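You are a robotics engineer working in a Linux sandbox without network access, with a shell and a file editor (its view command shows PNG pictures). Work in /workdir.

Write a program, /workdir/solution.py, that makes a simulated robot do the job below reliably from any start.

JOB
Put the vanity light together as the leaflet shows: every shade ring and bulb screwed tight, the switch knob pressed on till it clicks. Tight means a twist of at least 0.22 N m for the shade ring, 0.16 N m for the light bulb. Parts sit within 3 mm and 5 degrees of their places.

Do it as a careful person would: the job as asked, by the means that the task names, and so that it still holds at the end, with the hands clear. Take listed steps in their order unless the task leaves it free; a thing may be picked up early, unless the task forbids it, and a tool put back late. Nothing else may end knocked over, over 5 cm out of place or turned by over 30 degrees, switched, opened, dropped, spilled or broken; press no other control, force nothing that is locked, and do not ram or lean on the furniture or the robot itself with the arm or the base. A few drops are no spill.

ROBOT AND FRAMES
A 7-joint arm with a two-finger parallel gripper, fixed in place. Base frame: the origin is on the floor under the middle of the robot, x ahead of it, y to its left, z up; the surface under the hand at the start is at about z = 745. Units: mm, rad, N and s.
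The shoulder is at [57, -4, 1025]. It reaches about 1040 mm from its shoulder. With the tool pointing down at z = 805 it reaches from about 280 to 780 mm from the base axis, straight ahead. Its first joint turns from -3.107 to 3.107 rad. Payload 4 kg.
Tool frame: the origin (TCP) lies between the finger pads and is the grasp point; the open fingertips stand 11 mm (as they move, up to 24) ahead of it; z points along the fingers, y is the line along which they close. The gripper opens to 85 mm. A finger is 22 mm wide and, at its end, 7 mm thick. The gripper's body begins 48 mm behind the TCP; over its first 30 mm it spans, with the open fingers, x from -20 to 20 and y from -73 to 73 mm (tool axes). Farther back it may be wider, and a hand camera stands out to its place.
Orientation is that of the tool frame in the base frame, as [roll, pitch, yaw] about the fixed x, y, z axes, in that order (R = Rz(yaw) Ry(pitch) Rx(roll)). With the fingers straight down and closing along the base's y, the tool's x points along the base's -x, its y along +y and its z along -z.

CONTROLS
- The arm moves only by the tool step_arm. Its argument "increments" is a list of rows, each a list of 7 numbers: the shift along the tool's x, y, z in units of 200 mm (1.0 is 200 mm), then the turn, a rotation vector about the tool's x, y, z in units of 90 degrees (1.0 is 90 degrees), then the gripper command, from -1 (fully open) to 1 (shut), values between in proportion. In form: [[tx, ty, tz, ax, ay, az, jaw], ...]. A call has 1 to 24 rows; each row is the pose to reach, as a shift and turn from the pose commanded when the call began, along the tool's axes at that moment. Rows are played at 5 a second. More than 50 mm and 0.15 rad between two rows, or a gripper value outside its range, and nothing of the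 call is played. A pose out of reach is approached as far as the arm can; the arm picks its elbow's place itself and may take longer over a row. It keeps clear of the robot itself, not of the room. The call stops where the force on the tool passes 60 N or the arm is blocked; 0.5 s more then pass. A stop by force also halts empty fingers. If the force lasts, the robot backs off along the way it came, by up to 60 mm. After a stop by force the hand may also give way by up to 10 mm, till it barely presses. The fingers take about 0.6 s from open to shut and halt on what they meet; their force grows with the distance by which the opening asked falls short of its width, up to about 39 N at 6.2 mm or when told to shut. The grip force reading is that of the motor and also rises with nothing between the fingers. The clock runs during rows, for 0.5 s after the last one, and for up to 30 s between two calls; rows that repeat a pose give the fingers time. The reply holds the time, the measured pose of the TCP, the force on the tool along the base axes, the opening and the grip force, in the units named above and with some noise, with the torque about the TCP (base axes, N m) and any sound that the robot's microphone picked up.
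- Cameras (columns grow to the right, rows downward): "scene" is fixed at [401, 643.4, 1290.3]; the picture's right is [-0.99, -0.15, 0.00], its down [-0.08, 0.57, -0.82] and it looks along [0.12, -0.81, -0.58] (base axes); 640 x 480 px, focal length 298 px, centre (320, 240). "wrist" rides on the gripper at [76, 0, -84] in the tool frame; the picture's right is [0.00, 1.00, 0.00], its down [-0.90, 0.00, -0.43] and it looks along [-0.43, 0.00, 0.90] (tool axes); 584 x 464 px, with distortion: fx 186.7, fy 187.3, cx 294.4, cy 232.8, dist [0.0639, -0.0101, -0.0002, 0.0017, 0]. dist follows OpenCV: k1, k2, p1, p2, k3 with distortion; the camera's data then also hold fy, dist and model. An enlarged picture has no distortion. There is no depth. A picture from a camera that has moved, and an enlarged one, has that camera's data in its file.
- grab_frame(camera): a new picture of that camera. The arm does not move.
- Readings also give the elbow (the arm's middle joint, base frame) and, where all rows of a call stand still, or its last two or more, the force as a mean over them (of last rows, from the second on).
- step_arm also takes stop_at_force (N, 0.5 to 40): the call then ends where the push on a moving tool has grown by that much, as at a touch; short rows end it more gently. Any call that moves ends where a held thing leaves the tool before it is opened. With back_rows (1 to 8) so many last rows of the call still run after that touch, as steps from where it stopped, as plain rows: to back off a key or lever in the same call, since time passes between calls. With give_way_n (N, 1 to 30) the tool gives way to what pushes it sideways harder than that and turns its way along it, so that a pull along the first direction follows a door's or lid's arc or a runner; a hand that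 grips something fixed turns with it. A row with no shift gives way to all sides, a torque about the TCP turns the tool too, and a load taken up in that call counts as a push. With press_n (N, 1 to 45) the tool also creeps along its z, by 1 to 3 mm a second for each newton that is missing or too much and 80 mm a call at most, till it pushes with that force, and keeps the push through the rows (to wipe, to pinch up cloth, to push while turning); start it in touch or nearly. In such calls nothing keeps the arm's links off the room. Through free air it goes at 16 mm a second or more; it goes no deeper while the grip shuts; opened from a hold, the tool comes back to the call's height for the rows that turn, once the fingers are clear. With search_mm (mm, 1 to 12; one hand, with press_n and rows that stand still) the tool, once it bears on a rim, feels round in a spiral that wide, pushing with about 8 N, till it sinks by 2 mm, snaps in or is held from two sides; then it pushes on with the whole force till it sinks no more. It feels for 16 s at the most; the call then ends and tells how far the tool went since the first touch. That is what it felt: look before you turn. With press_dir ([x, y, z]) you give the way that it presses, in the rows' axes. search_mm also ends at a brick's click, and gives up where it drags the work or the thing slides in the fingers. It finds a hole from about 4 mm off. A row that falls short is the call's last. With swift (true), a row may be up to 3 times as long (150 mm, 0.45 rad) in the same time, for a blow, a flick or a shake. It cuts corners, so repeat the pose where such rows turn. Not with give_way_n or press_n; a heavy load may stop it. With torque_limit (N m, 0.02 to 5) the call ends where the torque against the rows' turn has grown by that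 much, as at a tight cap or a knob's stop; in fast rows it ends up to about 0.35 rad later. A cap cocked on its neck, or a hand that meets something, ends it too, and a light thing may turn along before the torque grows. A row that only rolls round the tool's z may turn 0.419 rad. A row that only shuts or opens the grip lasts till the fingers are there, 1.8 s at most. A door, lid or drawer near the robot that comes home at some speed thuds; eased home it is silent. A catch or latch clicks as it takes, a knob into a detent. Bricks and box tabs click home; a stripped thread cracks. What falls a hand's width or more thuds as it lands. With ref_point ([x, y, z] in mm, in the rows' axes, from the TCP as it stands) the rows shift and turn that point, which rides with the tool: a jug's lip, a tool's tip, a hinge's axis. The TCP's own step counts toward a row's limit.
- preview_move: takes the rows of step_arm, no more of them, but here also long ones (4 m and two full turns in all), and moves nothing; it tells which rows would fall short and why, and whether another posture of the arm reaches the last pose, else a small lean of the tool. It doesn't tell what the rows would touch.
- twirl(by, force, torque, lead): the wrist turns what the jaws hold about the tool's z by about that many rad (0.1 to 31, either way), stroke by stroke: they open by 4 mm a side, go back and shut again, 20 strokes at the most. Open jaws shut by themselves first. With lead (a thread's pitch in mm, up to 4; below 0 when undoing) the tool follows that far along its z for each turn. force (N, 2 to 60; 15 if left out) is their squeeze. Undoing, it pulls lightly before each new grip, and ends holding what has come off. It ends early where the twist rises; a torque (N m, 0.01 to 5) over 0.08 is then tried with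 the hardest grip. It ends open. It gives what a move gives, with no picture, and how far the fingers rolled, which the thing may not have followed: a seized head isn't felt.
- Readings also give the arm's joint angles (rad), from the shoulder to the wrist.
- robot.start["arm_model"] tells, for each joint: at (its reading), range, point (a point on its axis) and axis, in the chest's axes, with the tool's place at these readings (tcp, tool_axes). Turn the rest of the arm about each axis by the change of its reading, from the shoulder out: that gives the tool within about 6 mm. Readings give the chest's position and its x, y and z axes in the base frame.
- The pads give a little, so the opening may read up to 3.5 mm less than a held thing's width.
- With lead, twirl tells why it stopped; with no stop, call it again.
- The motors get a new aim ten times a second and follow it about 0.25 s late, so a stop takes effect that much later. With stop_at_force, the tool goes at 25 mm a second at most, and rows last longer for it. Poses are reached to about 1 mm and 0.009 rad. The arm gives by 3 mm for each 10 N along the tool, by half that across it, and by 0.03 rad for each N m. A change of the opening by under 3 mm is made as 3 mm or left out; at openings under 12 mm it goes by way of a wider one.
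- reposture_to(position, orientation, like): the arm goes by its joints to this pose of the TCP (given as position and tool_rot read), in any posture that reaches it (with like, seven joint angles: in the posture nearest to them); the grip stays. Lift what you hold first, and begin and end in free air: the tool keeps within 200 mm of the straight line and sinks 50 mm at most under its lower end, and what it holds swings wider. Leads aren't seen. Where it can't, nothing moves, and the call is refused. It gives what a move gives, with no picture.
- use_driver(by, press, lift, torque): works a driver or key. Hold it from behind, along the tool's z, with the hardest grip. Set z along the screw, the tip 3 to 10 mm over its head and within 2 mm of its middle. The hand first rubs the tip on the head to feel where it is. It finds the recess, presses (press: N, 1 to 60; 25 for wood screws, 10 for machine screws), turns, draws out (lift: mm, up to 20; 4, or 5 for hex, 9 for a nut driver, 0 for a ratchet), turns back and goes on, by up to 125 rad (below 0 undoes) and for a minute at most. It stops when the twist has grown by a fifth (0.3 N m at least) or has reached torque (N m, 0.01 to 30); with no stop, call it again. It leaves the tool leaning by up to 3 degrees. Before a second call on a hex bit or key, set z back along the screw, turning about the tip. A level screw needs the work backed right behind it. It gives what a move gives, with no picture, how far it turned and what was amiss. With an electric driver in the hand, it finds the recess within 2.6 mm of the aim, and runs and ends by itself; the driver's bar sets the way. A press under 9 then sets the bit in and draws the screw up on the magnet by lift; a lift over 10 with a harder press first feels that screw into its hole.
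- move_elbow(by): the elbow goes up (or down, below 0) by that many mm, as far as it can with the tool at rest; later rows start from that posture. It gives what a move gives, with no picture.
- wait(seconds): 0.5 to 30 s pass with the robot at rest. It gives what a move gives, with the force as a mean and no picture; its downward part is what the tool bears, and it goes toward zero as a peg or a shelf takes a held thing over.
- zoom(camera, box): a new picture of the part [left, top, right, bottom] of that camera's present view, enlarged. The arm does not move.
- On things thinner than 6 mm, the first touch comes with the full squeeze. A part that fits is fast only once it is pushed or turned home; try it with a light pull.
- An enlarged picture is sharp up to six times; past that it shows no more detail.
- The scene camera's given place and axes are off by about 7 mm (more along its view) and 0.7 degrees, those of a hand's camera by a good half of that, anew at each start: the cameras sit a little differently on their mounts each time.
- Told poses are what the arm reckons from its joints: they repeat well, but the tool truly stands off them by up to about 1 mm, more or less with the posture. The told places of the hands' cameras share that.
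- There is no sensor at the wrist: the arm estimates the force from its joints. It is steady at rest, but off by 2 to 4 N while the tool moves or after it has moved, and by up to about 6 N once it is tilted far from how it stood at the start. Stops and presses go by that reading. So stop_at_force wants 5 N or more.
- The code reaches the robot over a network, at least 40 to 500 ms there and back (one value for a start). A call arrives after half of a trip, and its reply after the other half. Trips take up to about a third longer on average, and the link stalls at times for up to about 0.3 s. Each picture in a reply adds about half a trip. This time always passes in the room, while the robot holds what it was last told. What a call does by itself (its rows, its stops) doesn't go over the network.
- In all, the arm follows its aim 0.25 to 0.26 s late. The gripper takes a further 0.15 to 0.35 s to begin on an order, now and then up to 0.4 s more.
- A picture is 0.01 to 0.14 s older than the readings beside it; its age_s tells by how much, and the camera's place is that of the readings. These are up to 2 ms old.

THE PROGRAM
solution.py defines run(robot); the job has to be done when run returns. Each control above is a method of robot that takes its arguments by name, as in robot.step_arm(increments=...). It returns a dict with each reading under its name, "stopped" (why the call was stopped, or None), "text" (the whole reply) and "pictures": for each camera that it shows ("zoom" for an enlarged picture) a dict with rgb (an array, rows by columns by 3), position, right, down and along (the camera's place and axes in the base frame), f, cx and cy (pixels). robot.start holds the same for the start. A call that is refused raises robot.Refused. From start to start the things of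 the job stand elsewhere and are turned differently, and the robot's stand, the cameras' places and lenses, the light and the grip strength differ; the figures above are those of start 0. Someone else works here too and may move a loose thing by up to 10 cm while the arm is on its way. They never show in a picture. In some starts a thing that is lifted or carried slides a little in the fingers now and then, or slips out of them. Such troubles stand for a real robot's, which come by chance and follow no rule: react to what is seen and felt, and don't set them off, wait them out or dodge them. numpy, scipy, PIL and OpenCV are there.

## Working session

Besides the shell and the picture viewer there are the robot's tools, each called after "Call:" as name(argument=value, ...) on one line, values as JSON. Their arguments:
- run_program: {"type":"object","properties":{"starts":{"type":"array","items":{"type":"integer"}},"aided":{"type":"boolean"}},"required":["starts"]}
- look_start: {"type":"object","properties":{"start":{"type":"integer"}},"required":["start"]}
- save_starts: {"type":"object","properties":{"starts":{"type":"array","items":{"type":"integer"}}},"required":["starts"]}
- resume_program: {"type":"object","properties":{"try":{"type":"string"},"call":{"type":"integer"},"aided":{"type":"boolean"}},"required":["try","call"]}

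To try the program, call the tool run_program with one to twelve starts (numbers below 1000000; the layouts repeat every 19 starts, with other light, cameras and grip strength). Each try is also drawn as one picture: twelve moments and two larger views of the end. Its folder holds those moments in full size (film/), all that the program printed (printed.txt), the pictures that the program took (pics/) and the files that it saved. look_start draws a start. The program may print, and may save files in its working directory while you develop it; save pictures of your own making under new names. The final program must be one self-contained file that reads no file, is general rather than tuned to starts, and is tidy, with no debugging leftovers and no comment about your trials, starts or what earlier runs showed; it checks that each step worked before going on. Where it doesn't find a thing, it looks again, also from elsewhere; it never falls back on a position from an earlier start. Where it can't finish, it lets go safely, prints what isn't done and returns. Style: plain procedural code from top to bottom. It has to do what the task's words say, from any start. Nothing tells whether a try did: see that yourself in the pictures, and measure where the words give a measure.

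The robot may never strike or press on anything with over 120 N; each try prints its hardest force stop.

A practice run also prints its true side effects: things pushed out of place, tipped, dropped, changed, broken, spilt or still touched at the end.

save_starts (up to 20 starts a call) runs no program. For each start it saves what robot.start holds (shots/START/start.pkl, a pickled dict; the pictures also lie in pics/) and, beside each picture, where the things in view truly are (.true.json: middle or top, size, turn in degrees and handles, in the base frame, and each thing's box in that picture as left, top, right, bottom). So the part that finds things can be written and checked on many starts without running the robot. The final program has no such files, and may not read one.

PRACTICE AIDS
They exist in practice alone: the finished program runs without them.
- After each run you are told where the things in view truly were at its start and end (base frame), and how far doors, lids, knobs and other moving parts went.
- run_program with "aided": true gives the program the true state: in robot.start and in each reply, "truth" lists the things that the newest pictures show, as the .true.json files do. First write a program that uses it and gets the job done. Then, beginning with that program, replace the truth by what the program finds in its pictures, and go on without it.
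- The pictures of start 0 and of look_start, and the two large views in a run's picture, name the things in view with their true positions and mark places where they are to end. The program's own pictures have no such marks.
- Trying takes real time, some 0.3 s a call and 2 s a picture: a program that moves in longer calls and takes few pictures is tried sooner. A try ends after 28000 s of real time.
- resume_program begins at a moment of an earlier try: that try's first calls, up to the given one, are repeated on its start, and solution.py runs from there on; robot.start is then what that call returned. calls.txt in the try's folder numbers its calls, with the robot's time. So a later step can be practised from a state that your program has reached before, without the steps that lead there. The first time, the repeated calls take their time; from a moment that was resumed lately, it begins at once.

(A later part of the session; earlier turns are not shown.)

View /workdir/v/scenes_a.png

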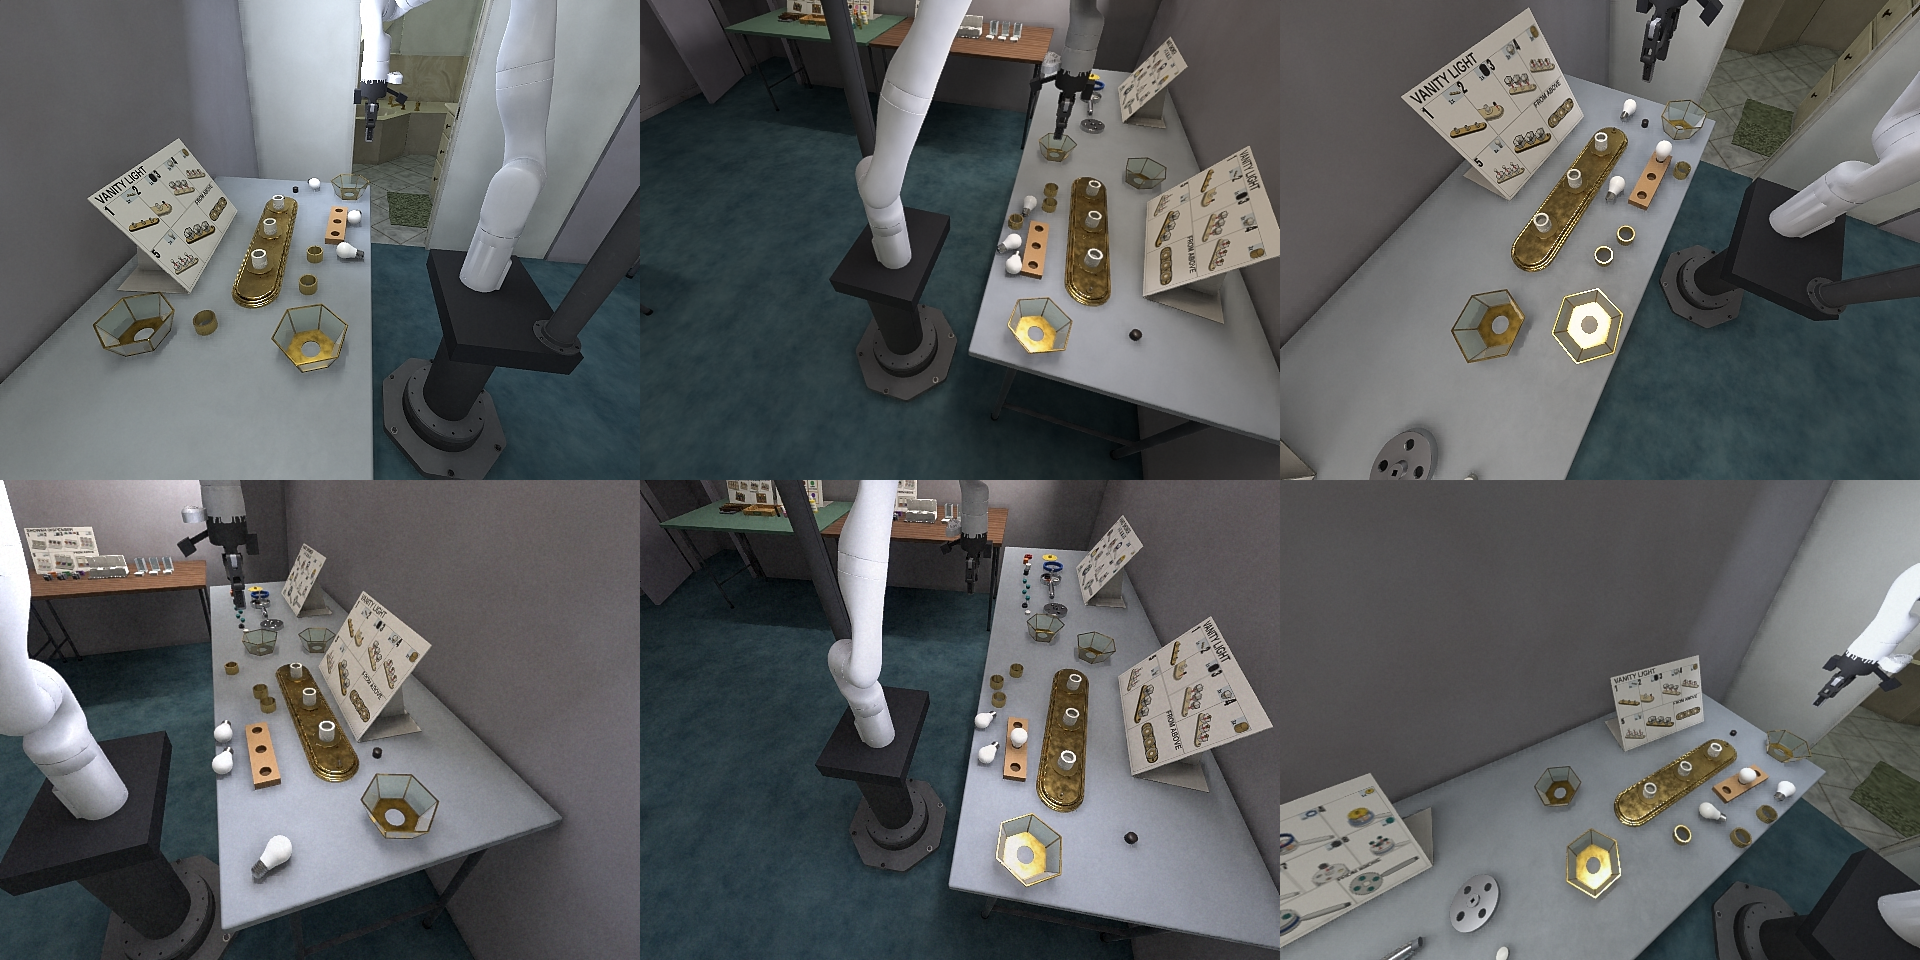

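View /workdir/v/scenes_b.png

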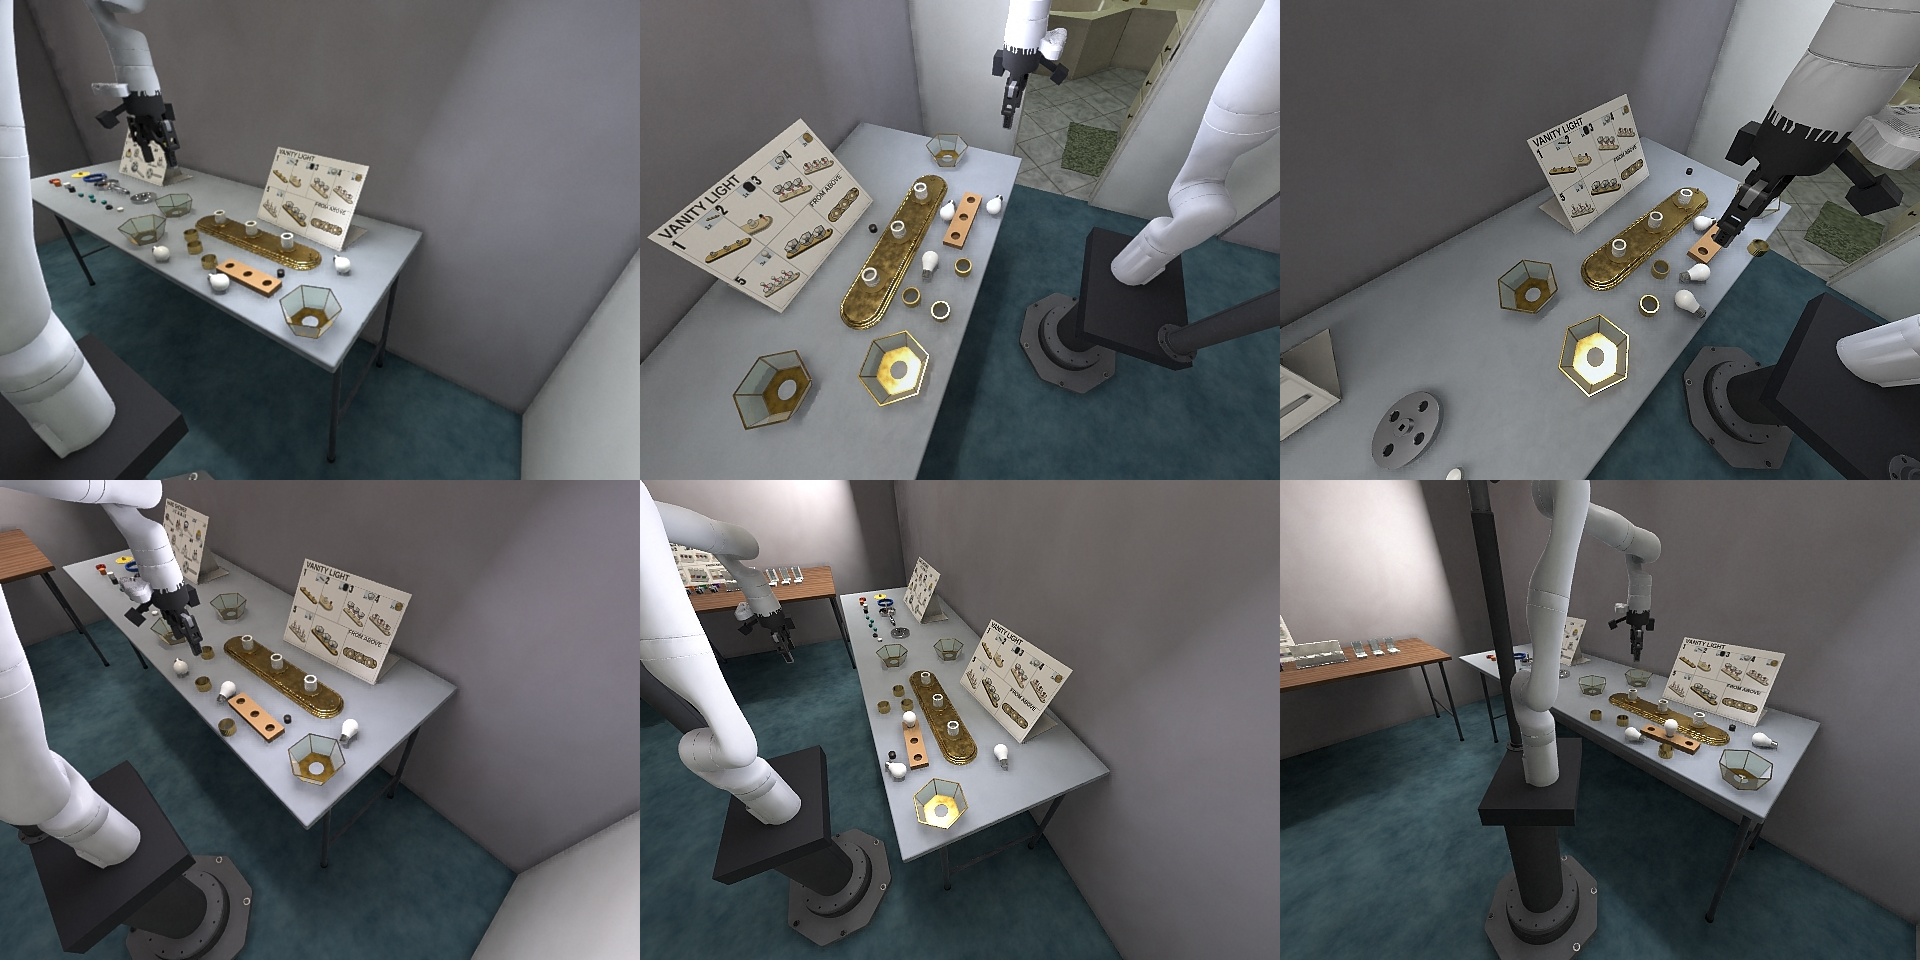

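View /workdir/v/scenes_c.png

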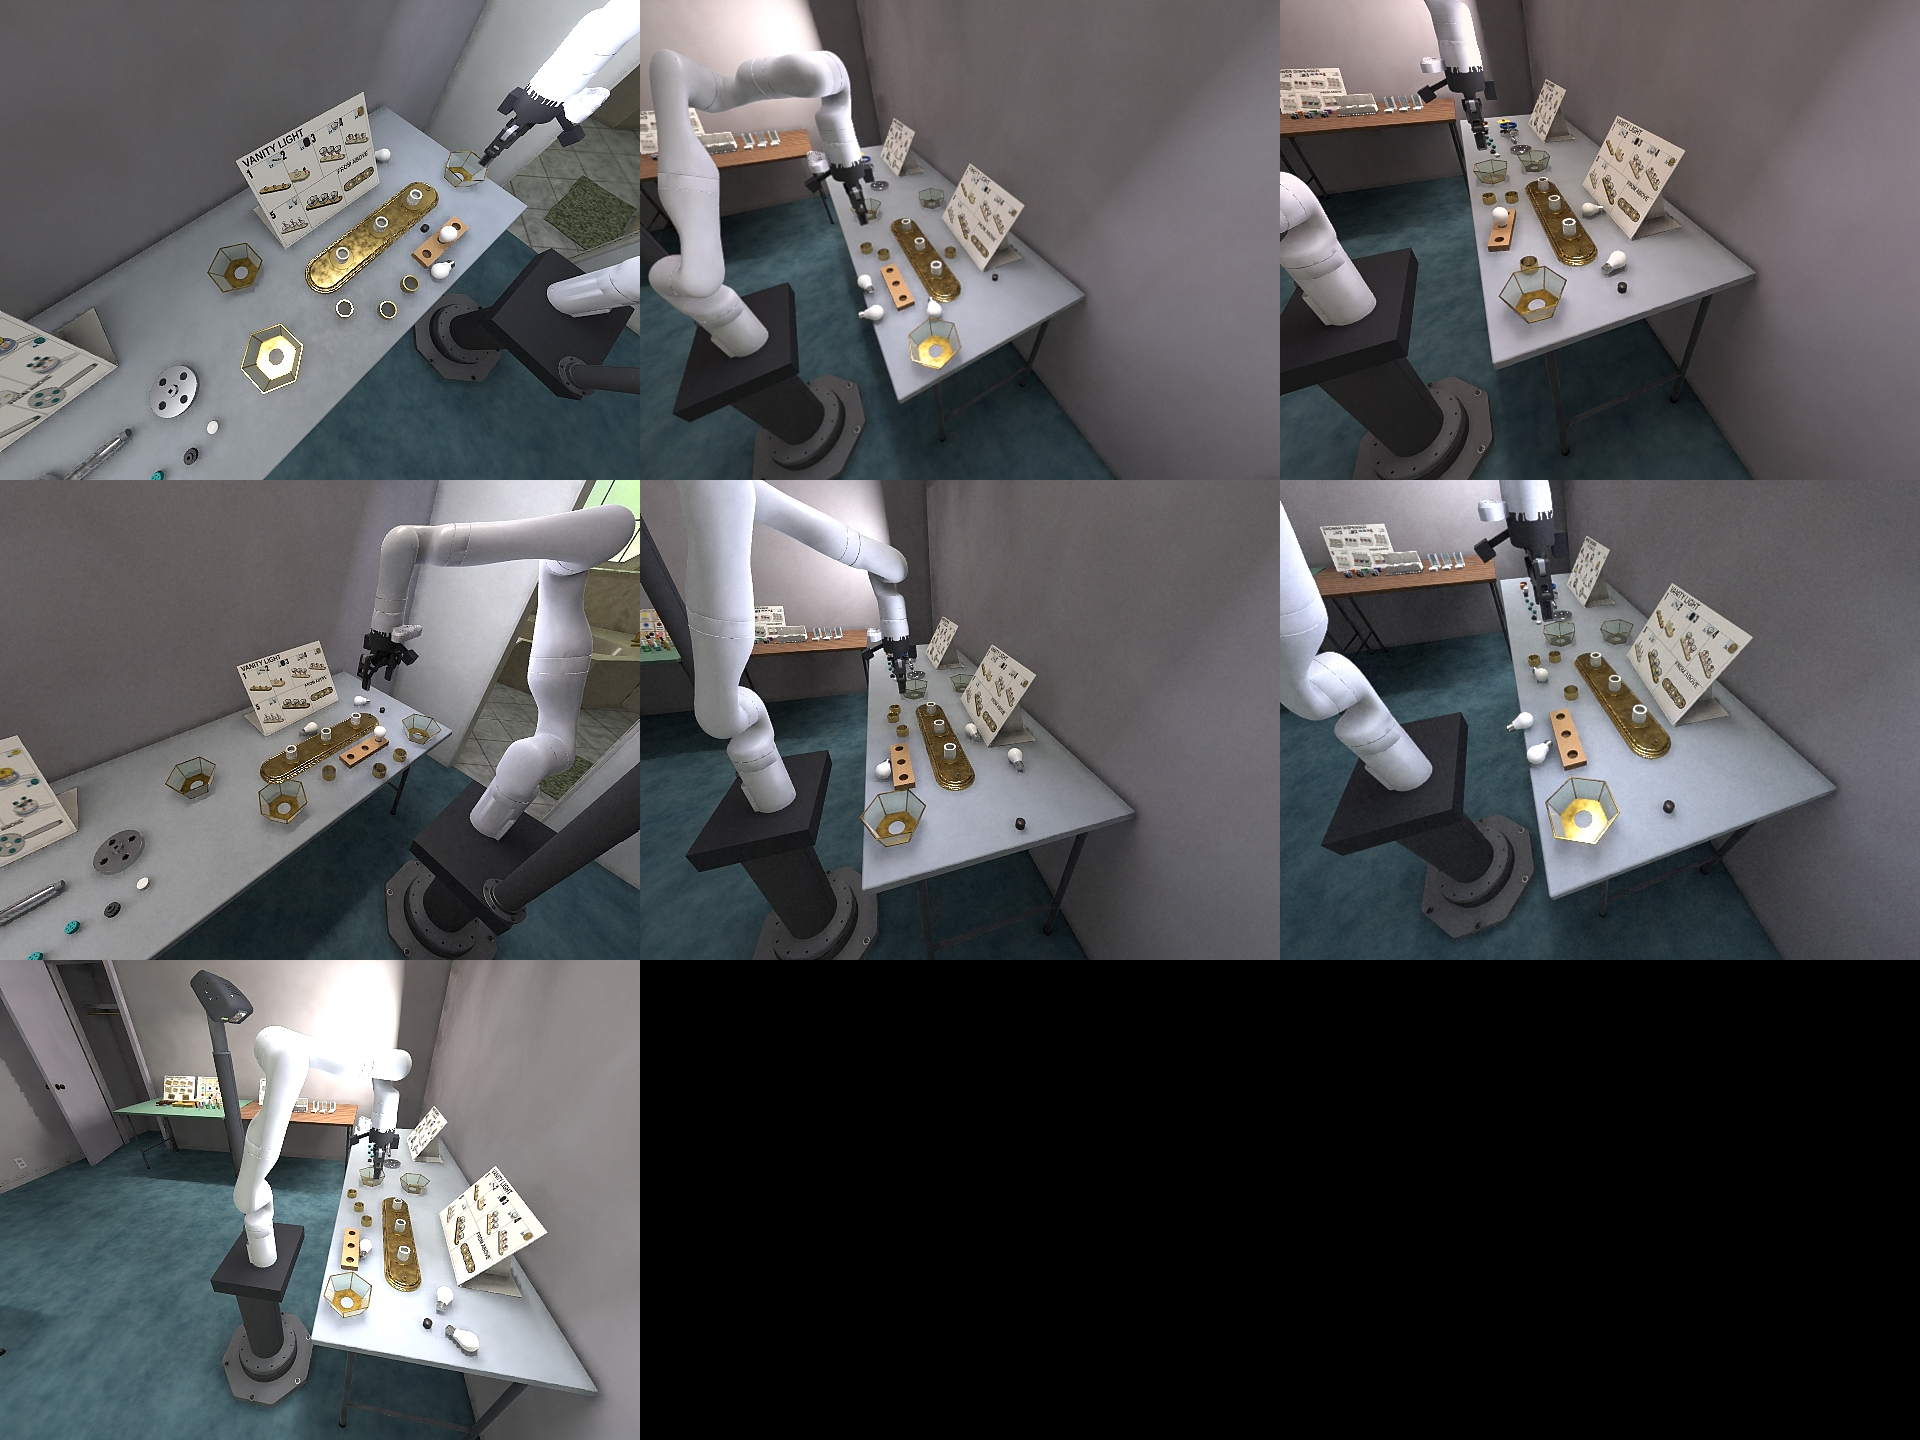

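```bash
cd /workdir; mkdir -p dev; cat > dev/base.py <<'E'
import time, pickle
import numpy as np
import cv2
from scipy.spatial.transform import Rotation as Rot

def rot_of(r): return Rot.from_euler('xyz', r['tool_rot']).as_matrix()
def down(yaw):
    """fingers down, tool x (camera side) pointing along the azimuth yaw"""
    c,s=np.cos(yaw),np.sin(yaw)
    x=np.array([c,s,0.]); z=np.array([0,0,-1.]); return np.column_stack([x,np.cross(z,x),z])
class A: pass
def init(robot):
    A.robot=robot; A.r=robot.start; A.p=np.array(robot.start['position'],float); A.R=rot_of(robot.start); A.jaw=1-2*min(85,robot.start['finger_gap'])/85
def brief(r):
    return ' '.join(f"{k}={r.get(k)}" for k in ('time_s','position','tool_rot','force','torque','finger_gap','finger_force','stopped'))
def sync(r):
    A.r=r; A.p=np.array(r['position'],float); A.R=rot_of(r)
def go(p,R=None,gap=None,step=45.,astep=0.14,hold=0,**kw):
    p=np.array(p,float); R=A.R if R is None else R
    if gap is not None: A.jaw=1-2*gap/85
    p0,R0=A.p.copy(),A.R.copy()
    rv=Rot.from_matrix(R0.T@R).as_rotvec()
    n=max(1,int(np.ceil(max(np.linalg.norm(p-p0)/step,np.linalg.norm(rv)/astep))))
    poses=[(p0+(p-p0)*i/n,R0@Rot.from_rotvec(rv*i/n).as_matrix()) for i in range(1,n+1)]+[(p,R)]*hold
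    while poses:
        ch,poses=poses[:20],poses[20:]
        rows=[list(A.R.T@(q-A.p)/200)+list(Rot.from_matrix(A.R.T@Q).as_rotvec()/(np.pi/2))+[A.jaw] for q,Q in ch]
        r=A.robot.step_arm(increments=[[float(v) for v in row] for row in rows],**kw)
        A.r=r; A.p,A.R=ch[-1]
        if r['stopped']: print('STOP',r['text']); sync(r); break
    return r
def lookat(cam_pos,target,yaw=None):
    """tool pose so that camera at cam_pos looks at target"""
    a=np.array(target,float)-cam_pos; a/=np.linalg.norm(a)
    right=np.cross(a,[0,0,1.]); right/=np.linalg.norm(right)
    dn=np.cross(a,right)
    C=np.column_stack([right,dn,a]); T=np.column_stack([[0,1,0],[-.9028,0,-.4301],[-.4301,0,.9028]])
    R=C@T.T
    return np.array(cam_pos)-R@np.array([76,0,-84.]),R
E
cat > dev/e1.py <<'E'
def run(robot):
    init(robot)
    r=robot.zoom(camera='scene',box=[110,0,320,210])
    print(r.keys(), r['text'])
    for k,p in r['pictures'].items(): print(k,{a:(b if a!='rgb' else b.shape) for a,b in p.items()})
    r=go([560,100,1050],down(np.pi))
    print(r['text'], r.keys(), list(r['pictures']))
    R=down(np.pi)@Rot.from_rotvec([0,-0.75,0]).as_matrix()
    r=go([620,90,960],R)
    print(r['text'])
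    r=robot.grab_frame(camera='wrist')
    r=robot.zoom(camera='wrist',box=[140,50,440,290])
    for k,p in r['pictures'].items(): print(k,{a:(b if a!='rgb' else b.shape) for a,b in p.items()})
E
cat dev/base.py dev/e1.py > solution.py
```

```text
(no output)
```

Call:
run_program(starts=[2])

```text
start 2: the program ran to its end; ended at 5 s after 5 calls; force stops 0; side effects: none; picture: runs/002_start2/film.png
truly, at the start (base frame, mm): lamp bar middle [649.0, 172.0, 781.0], turned -91.0 degrees; glass shade middle [620.0, 589.0, 775.0], turned -83.0 degrees; glass shade middle [432.0, 493.0, 775.0], turned 101.0 degrees; glass shade middle [453.0, -214.0, 775.0], turned -88.0 degrees; shade ring middle [476.0, 331.0, 760.0], turned -94.0 degrees; light bulb middle [541.0, 131.0, 765.0], turned 28.0 degrees; shade ring middle [386.0, -29.0, 760.0], turned -23.0 degrees; light bulb middle [646.0, -199.0, 765.0], turned 12.0 degrees; shade ring middle [450.0, 251.0, 760.0], turned 20.0 degrees; light bulb middle [460.0, -35.0, 790.0], turned -90.0 degrees; switch knob middle [568.0, -179.0, 756.0], turned -159.0 degrees; bulb holder middle [460.0, 40.0, 756.0], turned -90.0 degrees; leaflet middle [891.0, 83.0, 878.0], turned -93.0 degrees
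truly, at the end (base frame, mm): lamp bar middle [649.0, 172.0, 781.0], turned -91.0 degrees; glass shade middle [620.0, 589.0, 775.0], turned -83.0 degrees; glass shade middle [432.0, 493.0, 775.0], turned 101.0 degrees; glass shade middle [453.0, -214.0, 775.0], turned -88.0 degrees; shade ring middle [476.0, 331.0, 760.0], turned -94.0 degrees; light bulb middle [541.0, 131.0, 765.0], turned 28.0 degrees; shade ring middle [386.0, -29.0, 760.0], turned -23.0 degrees; light bulb middle [646.0, -199.0, 765.0], turned 12.0 degrees; shade ring middle [450.0, 251.0, 760.0], turned 20.0 degrees; light bulb middle [460.0, -35.0, 790.0], turned -90.0 degrees; bulb holder middle [460.0, 40.0, 756.0], turned -90.0 degrees; leaflet middle [891.0, 83.0, 878.0], turned -93.0 degrees
dict_keys(['stopped', 'text', '2.29 times; it has an f, cx and cy of its own', 'pictures']) 2.29 times; it has an f, cx and cy of its own
zoom {'position': array([ 401.4,  497.1, 1287.5]), 'right': array([-0.8936, -0.4488,  0.    ]), 'down': array([-0.4139,  0.8242, -0.3866]), 'along': array([ 0.1735, -0.3455, -0.9223]), 'f': 490.2, 'cx': 560.0, 'cy': 548.6, 'age_s': 0.029, 'rgb': (480, 640, 3)}
time_s: 2.2
position: [560.8, 99.3, 1049.4]
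tool_rot: [3.141, -0.001, 3.14]
force: [0.0, -0.6, -1.5]
torque: [0.3, -0.03, -0.11]
finger_gap: 85.1
finger_force: 0.0
joint angles: [0.595, 0.548, 0.733, 1.216, -0.356, 1.506, -3.06]
elbow: [248.1, 118.9, 1381.9]
joints allow a turn about the tool's z of: [0.349, -6.283]
chest position: [-0.2, 0.1, 1025.0]
chest axes: [[1.0, 0.0, 0.0], [0.0, 1.0, 0.0], [0.0, 0.0, 1.0]] dict_keys(['stopped', 'text', 'time_s', 'position', 'tool_rot', 'force', 'torque', 'finger_gap', 'finger_force', 'joint angles', 'elbow', "joints allow a turn about the tool's z of", 'chest position', 'chest axes', 'pictures']) []
time_s: 4.7
position: [620.2, 89.1, 959.7]
tool_rot: [3.138, 0.752, 3.135]
force: [0.8, 1.7, 0.2]
torque: [0.07, 0.06, -0.12]
finger_gap: 85.1
finger_force: 0.0
joint angles: [0.609, 0.379, 0.471, 2.056, -0.897, 0.01, -2.487]
elbow: [192.9, 86.0, 1415.0]
joints allow a turn about the tool's z of: [2.618, -6.283]
chest position: [-0.2, 0.1, 1025.0]
chest axes: [[1.0, 0.0, 0.0], [0.0, 1.0, 0.0], [0.0, 0.0, 1.0]]
zoom {'position': array([505.6,  88.3, 969.9]), 'right': array([0.0064, 1.    , 0.002 ]), 'down': array([ 0.3675, -0.0041,  0.93  ]), 'along': array([ 0.93  , -0.0053, -0.3675]), 'f': 374.3, 'cx': 301.0, 'cy': 348.4, 'age_s': 0.045, 'rgb': (462, 584, 3)}
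```

```bash
cd /workdir; ls -R runs/002_start2; cat runs/002_start2/calls.txt
```

```text
runs/002_start2:
calls.txt
film
film.png
pics
printed.txt
solution.py

runs/002_start2/film:
00_0s.png
01_0s.png
02_0s.png
03_0s.png
04_0s.png
05_0s.png
06_5s.png
07_5s.png
08_5s.png
09_5s.png
10_5s.png
11_5s.png

runs/002_start2/pics:
000_scene.json
000_scene.png
000_wrist.json
000_wrist.png
001_zoom.json
001_zoom.png
004_wrist.json
004_wrist.png
005_zoom.json
005_zoom.png
1 0.1 s zoom
2 2.2 s step_arm
3 4.7 s step_arm
4 4.7 s grab_frame
5 4.8 s zoom
```

View /workdir/runs/002_start2/film.png

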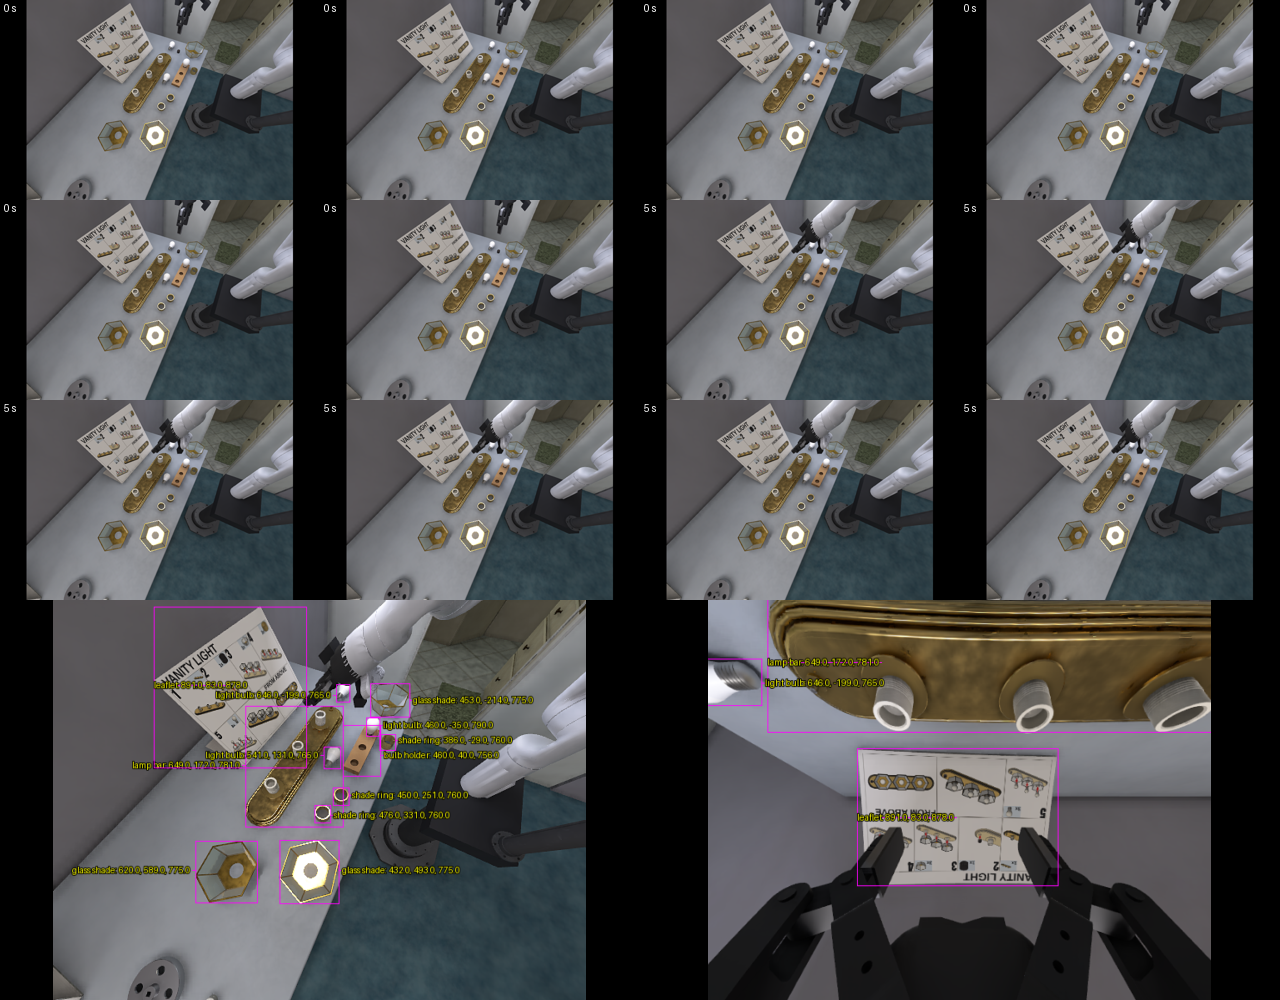

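View /workdir/runs/002_start2/pics/001_zoom.png

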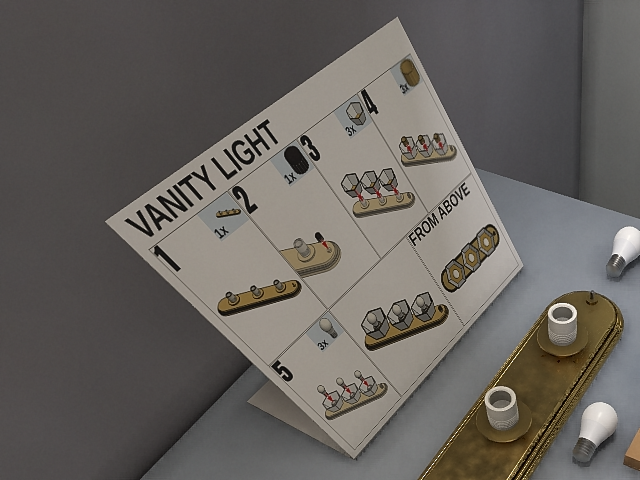

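View /workdir/runs/002_start2/pics/005_zoom.png

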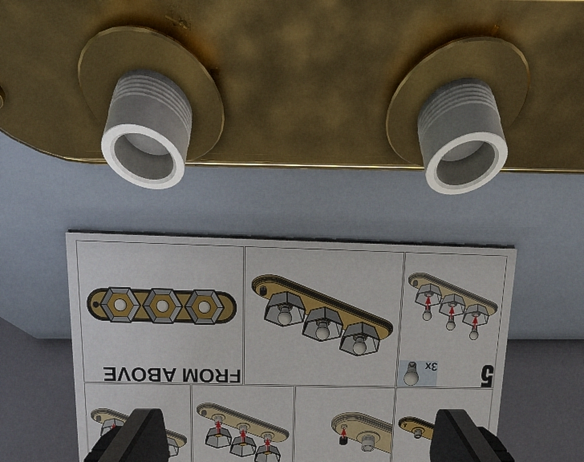

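```bash
cd /workdir; cat >> dev/base.py <<'E'
def project(pic,P):
    P=np.atleast_2d(np.array(P,float))-pic['position']
    x=P@pic['right']/(P@pic['along']); y=P@pic['down']/(P@pic['along'])
    if 'dist' in pic:
        k1,k2,p1,p2,k3=pic['dist']; r2=x*x+y*y; g=1+k1*r2+k2*r2*r2+k3*r2**3
        x,y=x*g+2*p1*x*y+p2*(r2+2*x*x), y*g+p1*(r2+2*y*y)+2*p2*x*y
    return np.column_stack([pic['cx']+pic['f']*x,pic['cy']+pic.get('fy',pic['f'])*y])
def wristcam():
    p=np.array(A.r['position']); R=rot_of(A.r)
    w=dict(A.robot.start['pictures']['wrist']); R0=rot_of(A.robot.start); p0=np.array(A.robot.start['position'])
    w['position']=p+R@R0.T@(w['position']-p0)
    for k in('right','down','along'): w[k]=R@R0.T@w[k]
    return w
def zoom_at(P,size,cam='wrist'):
    c=wristcam() if cam=='wrist' else A.robot.start['pictures']['scene']
    u,v=project(c,P)[0]; h=size/2*c['f']/((np.array(P)-c['position'])@c['along'])
    H,W=c['rgb'].shape[:2]; w=h*W/H
    box=[int(max(0,u-w)),int(max(0,v-h)),int(min(W,u+w)),int(min(H,v+h))]
    try: return A.robot.zoom(camera=cam,box=box)['pictures']['zoom']
    except A.robot.Refused as e: print('refused',box,e)
E
cat > dev/e1.py <<'E'
def run(robot):
    init(robot)
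    r=go([560,100,1050],down(np.pi))
    R=down(np.pi)@Rot.from_rotvec([0,-1.05,0]).as_matrix()
    r=go([700,90,1000],R)
    r=robot.grab_frame(camera='wrist')
    for y in (-50,83,220):
      for x,z in ((850,810),(920,920)):
        zoom_at([x,y,z],140)
    r=go([560,0,1000],down(np.pi))
    r=go([640,-80,900],down(np.pi))
    r=robot.grab_frame(camera='wrist')
    zoom_at([645,-70,780],70)
    zoom_at([646,10,790],100)
    zoom_at([646,-199,765],110)
    zoom_at([568,-179,756],50)
    zoom_at([460,-35,790],120)
    r=go([530,-200,900],down(np.pi))
    r=robot.grab_frame(camera='wrist')
    zoom_at([453,-214,775],190)
    zoom_at([568,-179,756],50)
    r=go([530,100,930],down(np.pi))
    zoom_at([541,131,765],110)
    zoom_at([460,80,760],110)
    zoom_at([450,251,760],70)
    r=go([530,290,900],down(np.pi))
    zoom_at([450,251,760],70)
    zoom_at([476,331,760],70)
E
cat dev/base.py dev/e1.py > solution.py
cat > dev/sheet.py <<'E'
import sys
from PIL import Image, ImageDraw
out,cols=sys.argv[1],int(sys.argv[2]); fs=sys.argv[3:]
ims=[Image.open(f).convert('RGB') for f in fs]
w=max(i.width for i in ims);h=max(i.height for i in ims)
W=Image.new('RGB',(w*cols,h*((len(ims)+cols-1)//cols)))
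for k,(i,f) in enumerate(zip(ims,fs)):
    ImageDraw.Draw(i).text((3,3),f.split('/')[-1],fill=(255,255,0))
    W.paste(i,((k%cols)*w,(k//cols)*h))
if W.width>1800: W=W.resize((1800,int(W.height*1800/W.width)),Image.LANCZOS)
W.save(out)
E
```

```text
(no output)
```

Call:
run_program(starts=[2])

```text
start 2: the program ran to its end; ended at 20 s after 28 calls; force stops 0; side effects: none; picture: runs/003_start2/film.png
truly, at the start (base frame, mm): lamp bar middle [649.0, 172.0, 781.0], turned -91.0 degrees; glass shade middle [620.0, 589.0, 775.0], turned -83.0 degrees; glass shade middle [432.0, 493.0, 775.0], turned 101.0 degrees; glass shade middle [453.0, -214.0, 775.0], turned -88.0 degrees; shade ring middle [476.0, 331.0, 760.0], turned -94.0 degrees; light bulb middle [541.0, 131.0, 765.0], turned 28.0 degrees; shade ring middle [386.0, -29.0, 760.0], turned -23.0 degrees; light bulb middle [646.0, -199.0, 765.0], turned 12.0 degrees; shade ring middle [450.0, 251.0, 760.0], turned 20.0 degrees; light bulb middle [460.0, -35.0, 790.0], turned -90.0 degrees; switch knob middle [568.0, -179.0, 756.0], turned -159.0 degrees; bulb holder middle [460.0, 40.0, 756.0], turned -90.0 degrees; leaflet middle [891.0, 83.0, 878.0], turned -93.0 degrees
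truly, at the end (base frame, mm): lamp bar middle [649.0, 172.0, 781.0], turned -91.0 degrees; glass shade middle [620.0, 589.0, 775.0], turned -83.0 degrees; glass shade middle [432.0, 493.0, 775.0], turned 101.0 degrees; glass shade middle [453.0, -214.0, 775.0], turned -88.0 degrees; shade ring middle [476.0, 331.0, 760.0], turned -94.0 degrees; light bulb middle [541.0, 131.0, 765.0], turned 28.0 degrees; shade ring middle [386.0, -29.0, 760.0], turned -23.0 degrees; light bulb middle [646.0, -199.0, 765.0], turned 12.0 degrees; shade ring middle [450.0, 251.0, 760.0], turned 20.0 degrees; light bulb middle [460.0, -35.0, 790.0], turned -90.0 degrees; switch knob middle [568.0, -179.0, 756.0], turned -159.0 degrees; bulb holder middle [460.0, 40.0, 756.0], turned -90.0 degrees; leaflet middle [891.0, 83.0, 878.0], turned -93.0 degrees
```

```bash
cd /workdir; P=runs/003_start2/pics; ls $P/*.png; python3 dev/sheet.py v/a.png 3 $P/00[4-9]_zoom.png;  python3 dev/sheet.py v/b.png 3 $P/01[2-7]_*.png; python3 dev/sheet.py v/c.png 3 $P/019*.png $P/02*.png; python3 -c "
from PIL import Image
Image.open('v/a.png').rotate(180).save('v/a.png')"
```

```text
runs/003_start2/pics/000_scene.png
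runs/003_start2/pics/000_wrist.png
runs/003_start2/pics/004_wrist.png
runs/003_start2/pics/005_zoom.png
runs/003_start2/pics/006_zoom.png
runs/003_start2/pics/007_zoom.png
runs/003_start2/pics/008_zoom.png
runs/003_start2/pics/009_zoom.png
runs/003_start2/pics/010_zoom.png
runs/003_start2/pics/014_wrist.png
runs/003_start2/pics/015_zoom.png
runs/003_start2/pics/016_zoom.png
runs/003_start2/pics/017_zoom.png
runs/003_start2/pics/018_zoom.png
runs/003_start2/pics/019_zoom.png
runs/003_start2/pics/021_wrist.png
runs/003_start2/pics/022_zoom.png
runs/003_start2/pics/023_zoom.png
runs/003_start2/pics/026_zoom.png
runs/003_start2/pics/027_zoom.png
runs/003_start2/pics/028_zoom.png
runs/003_start2/pics/030_zoom.png
runs/003_start2/pics/031_zoom.png
```

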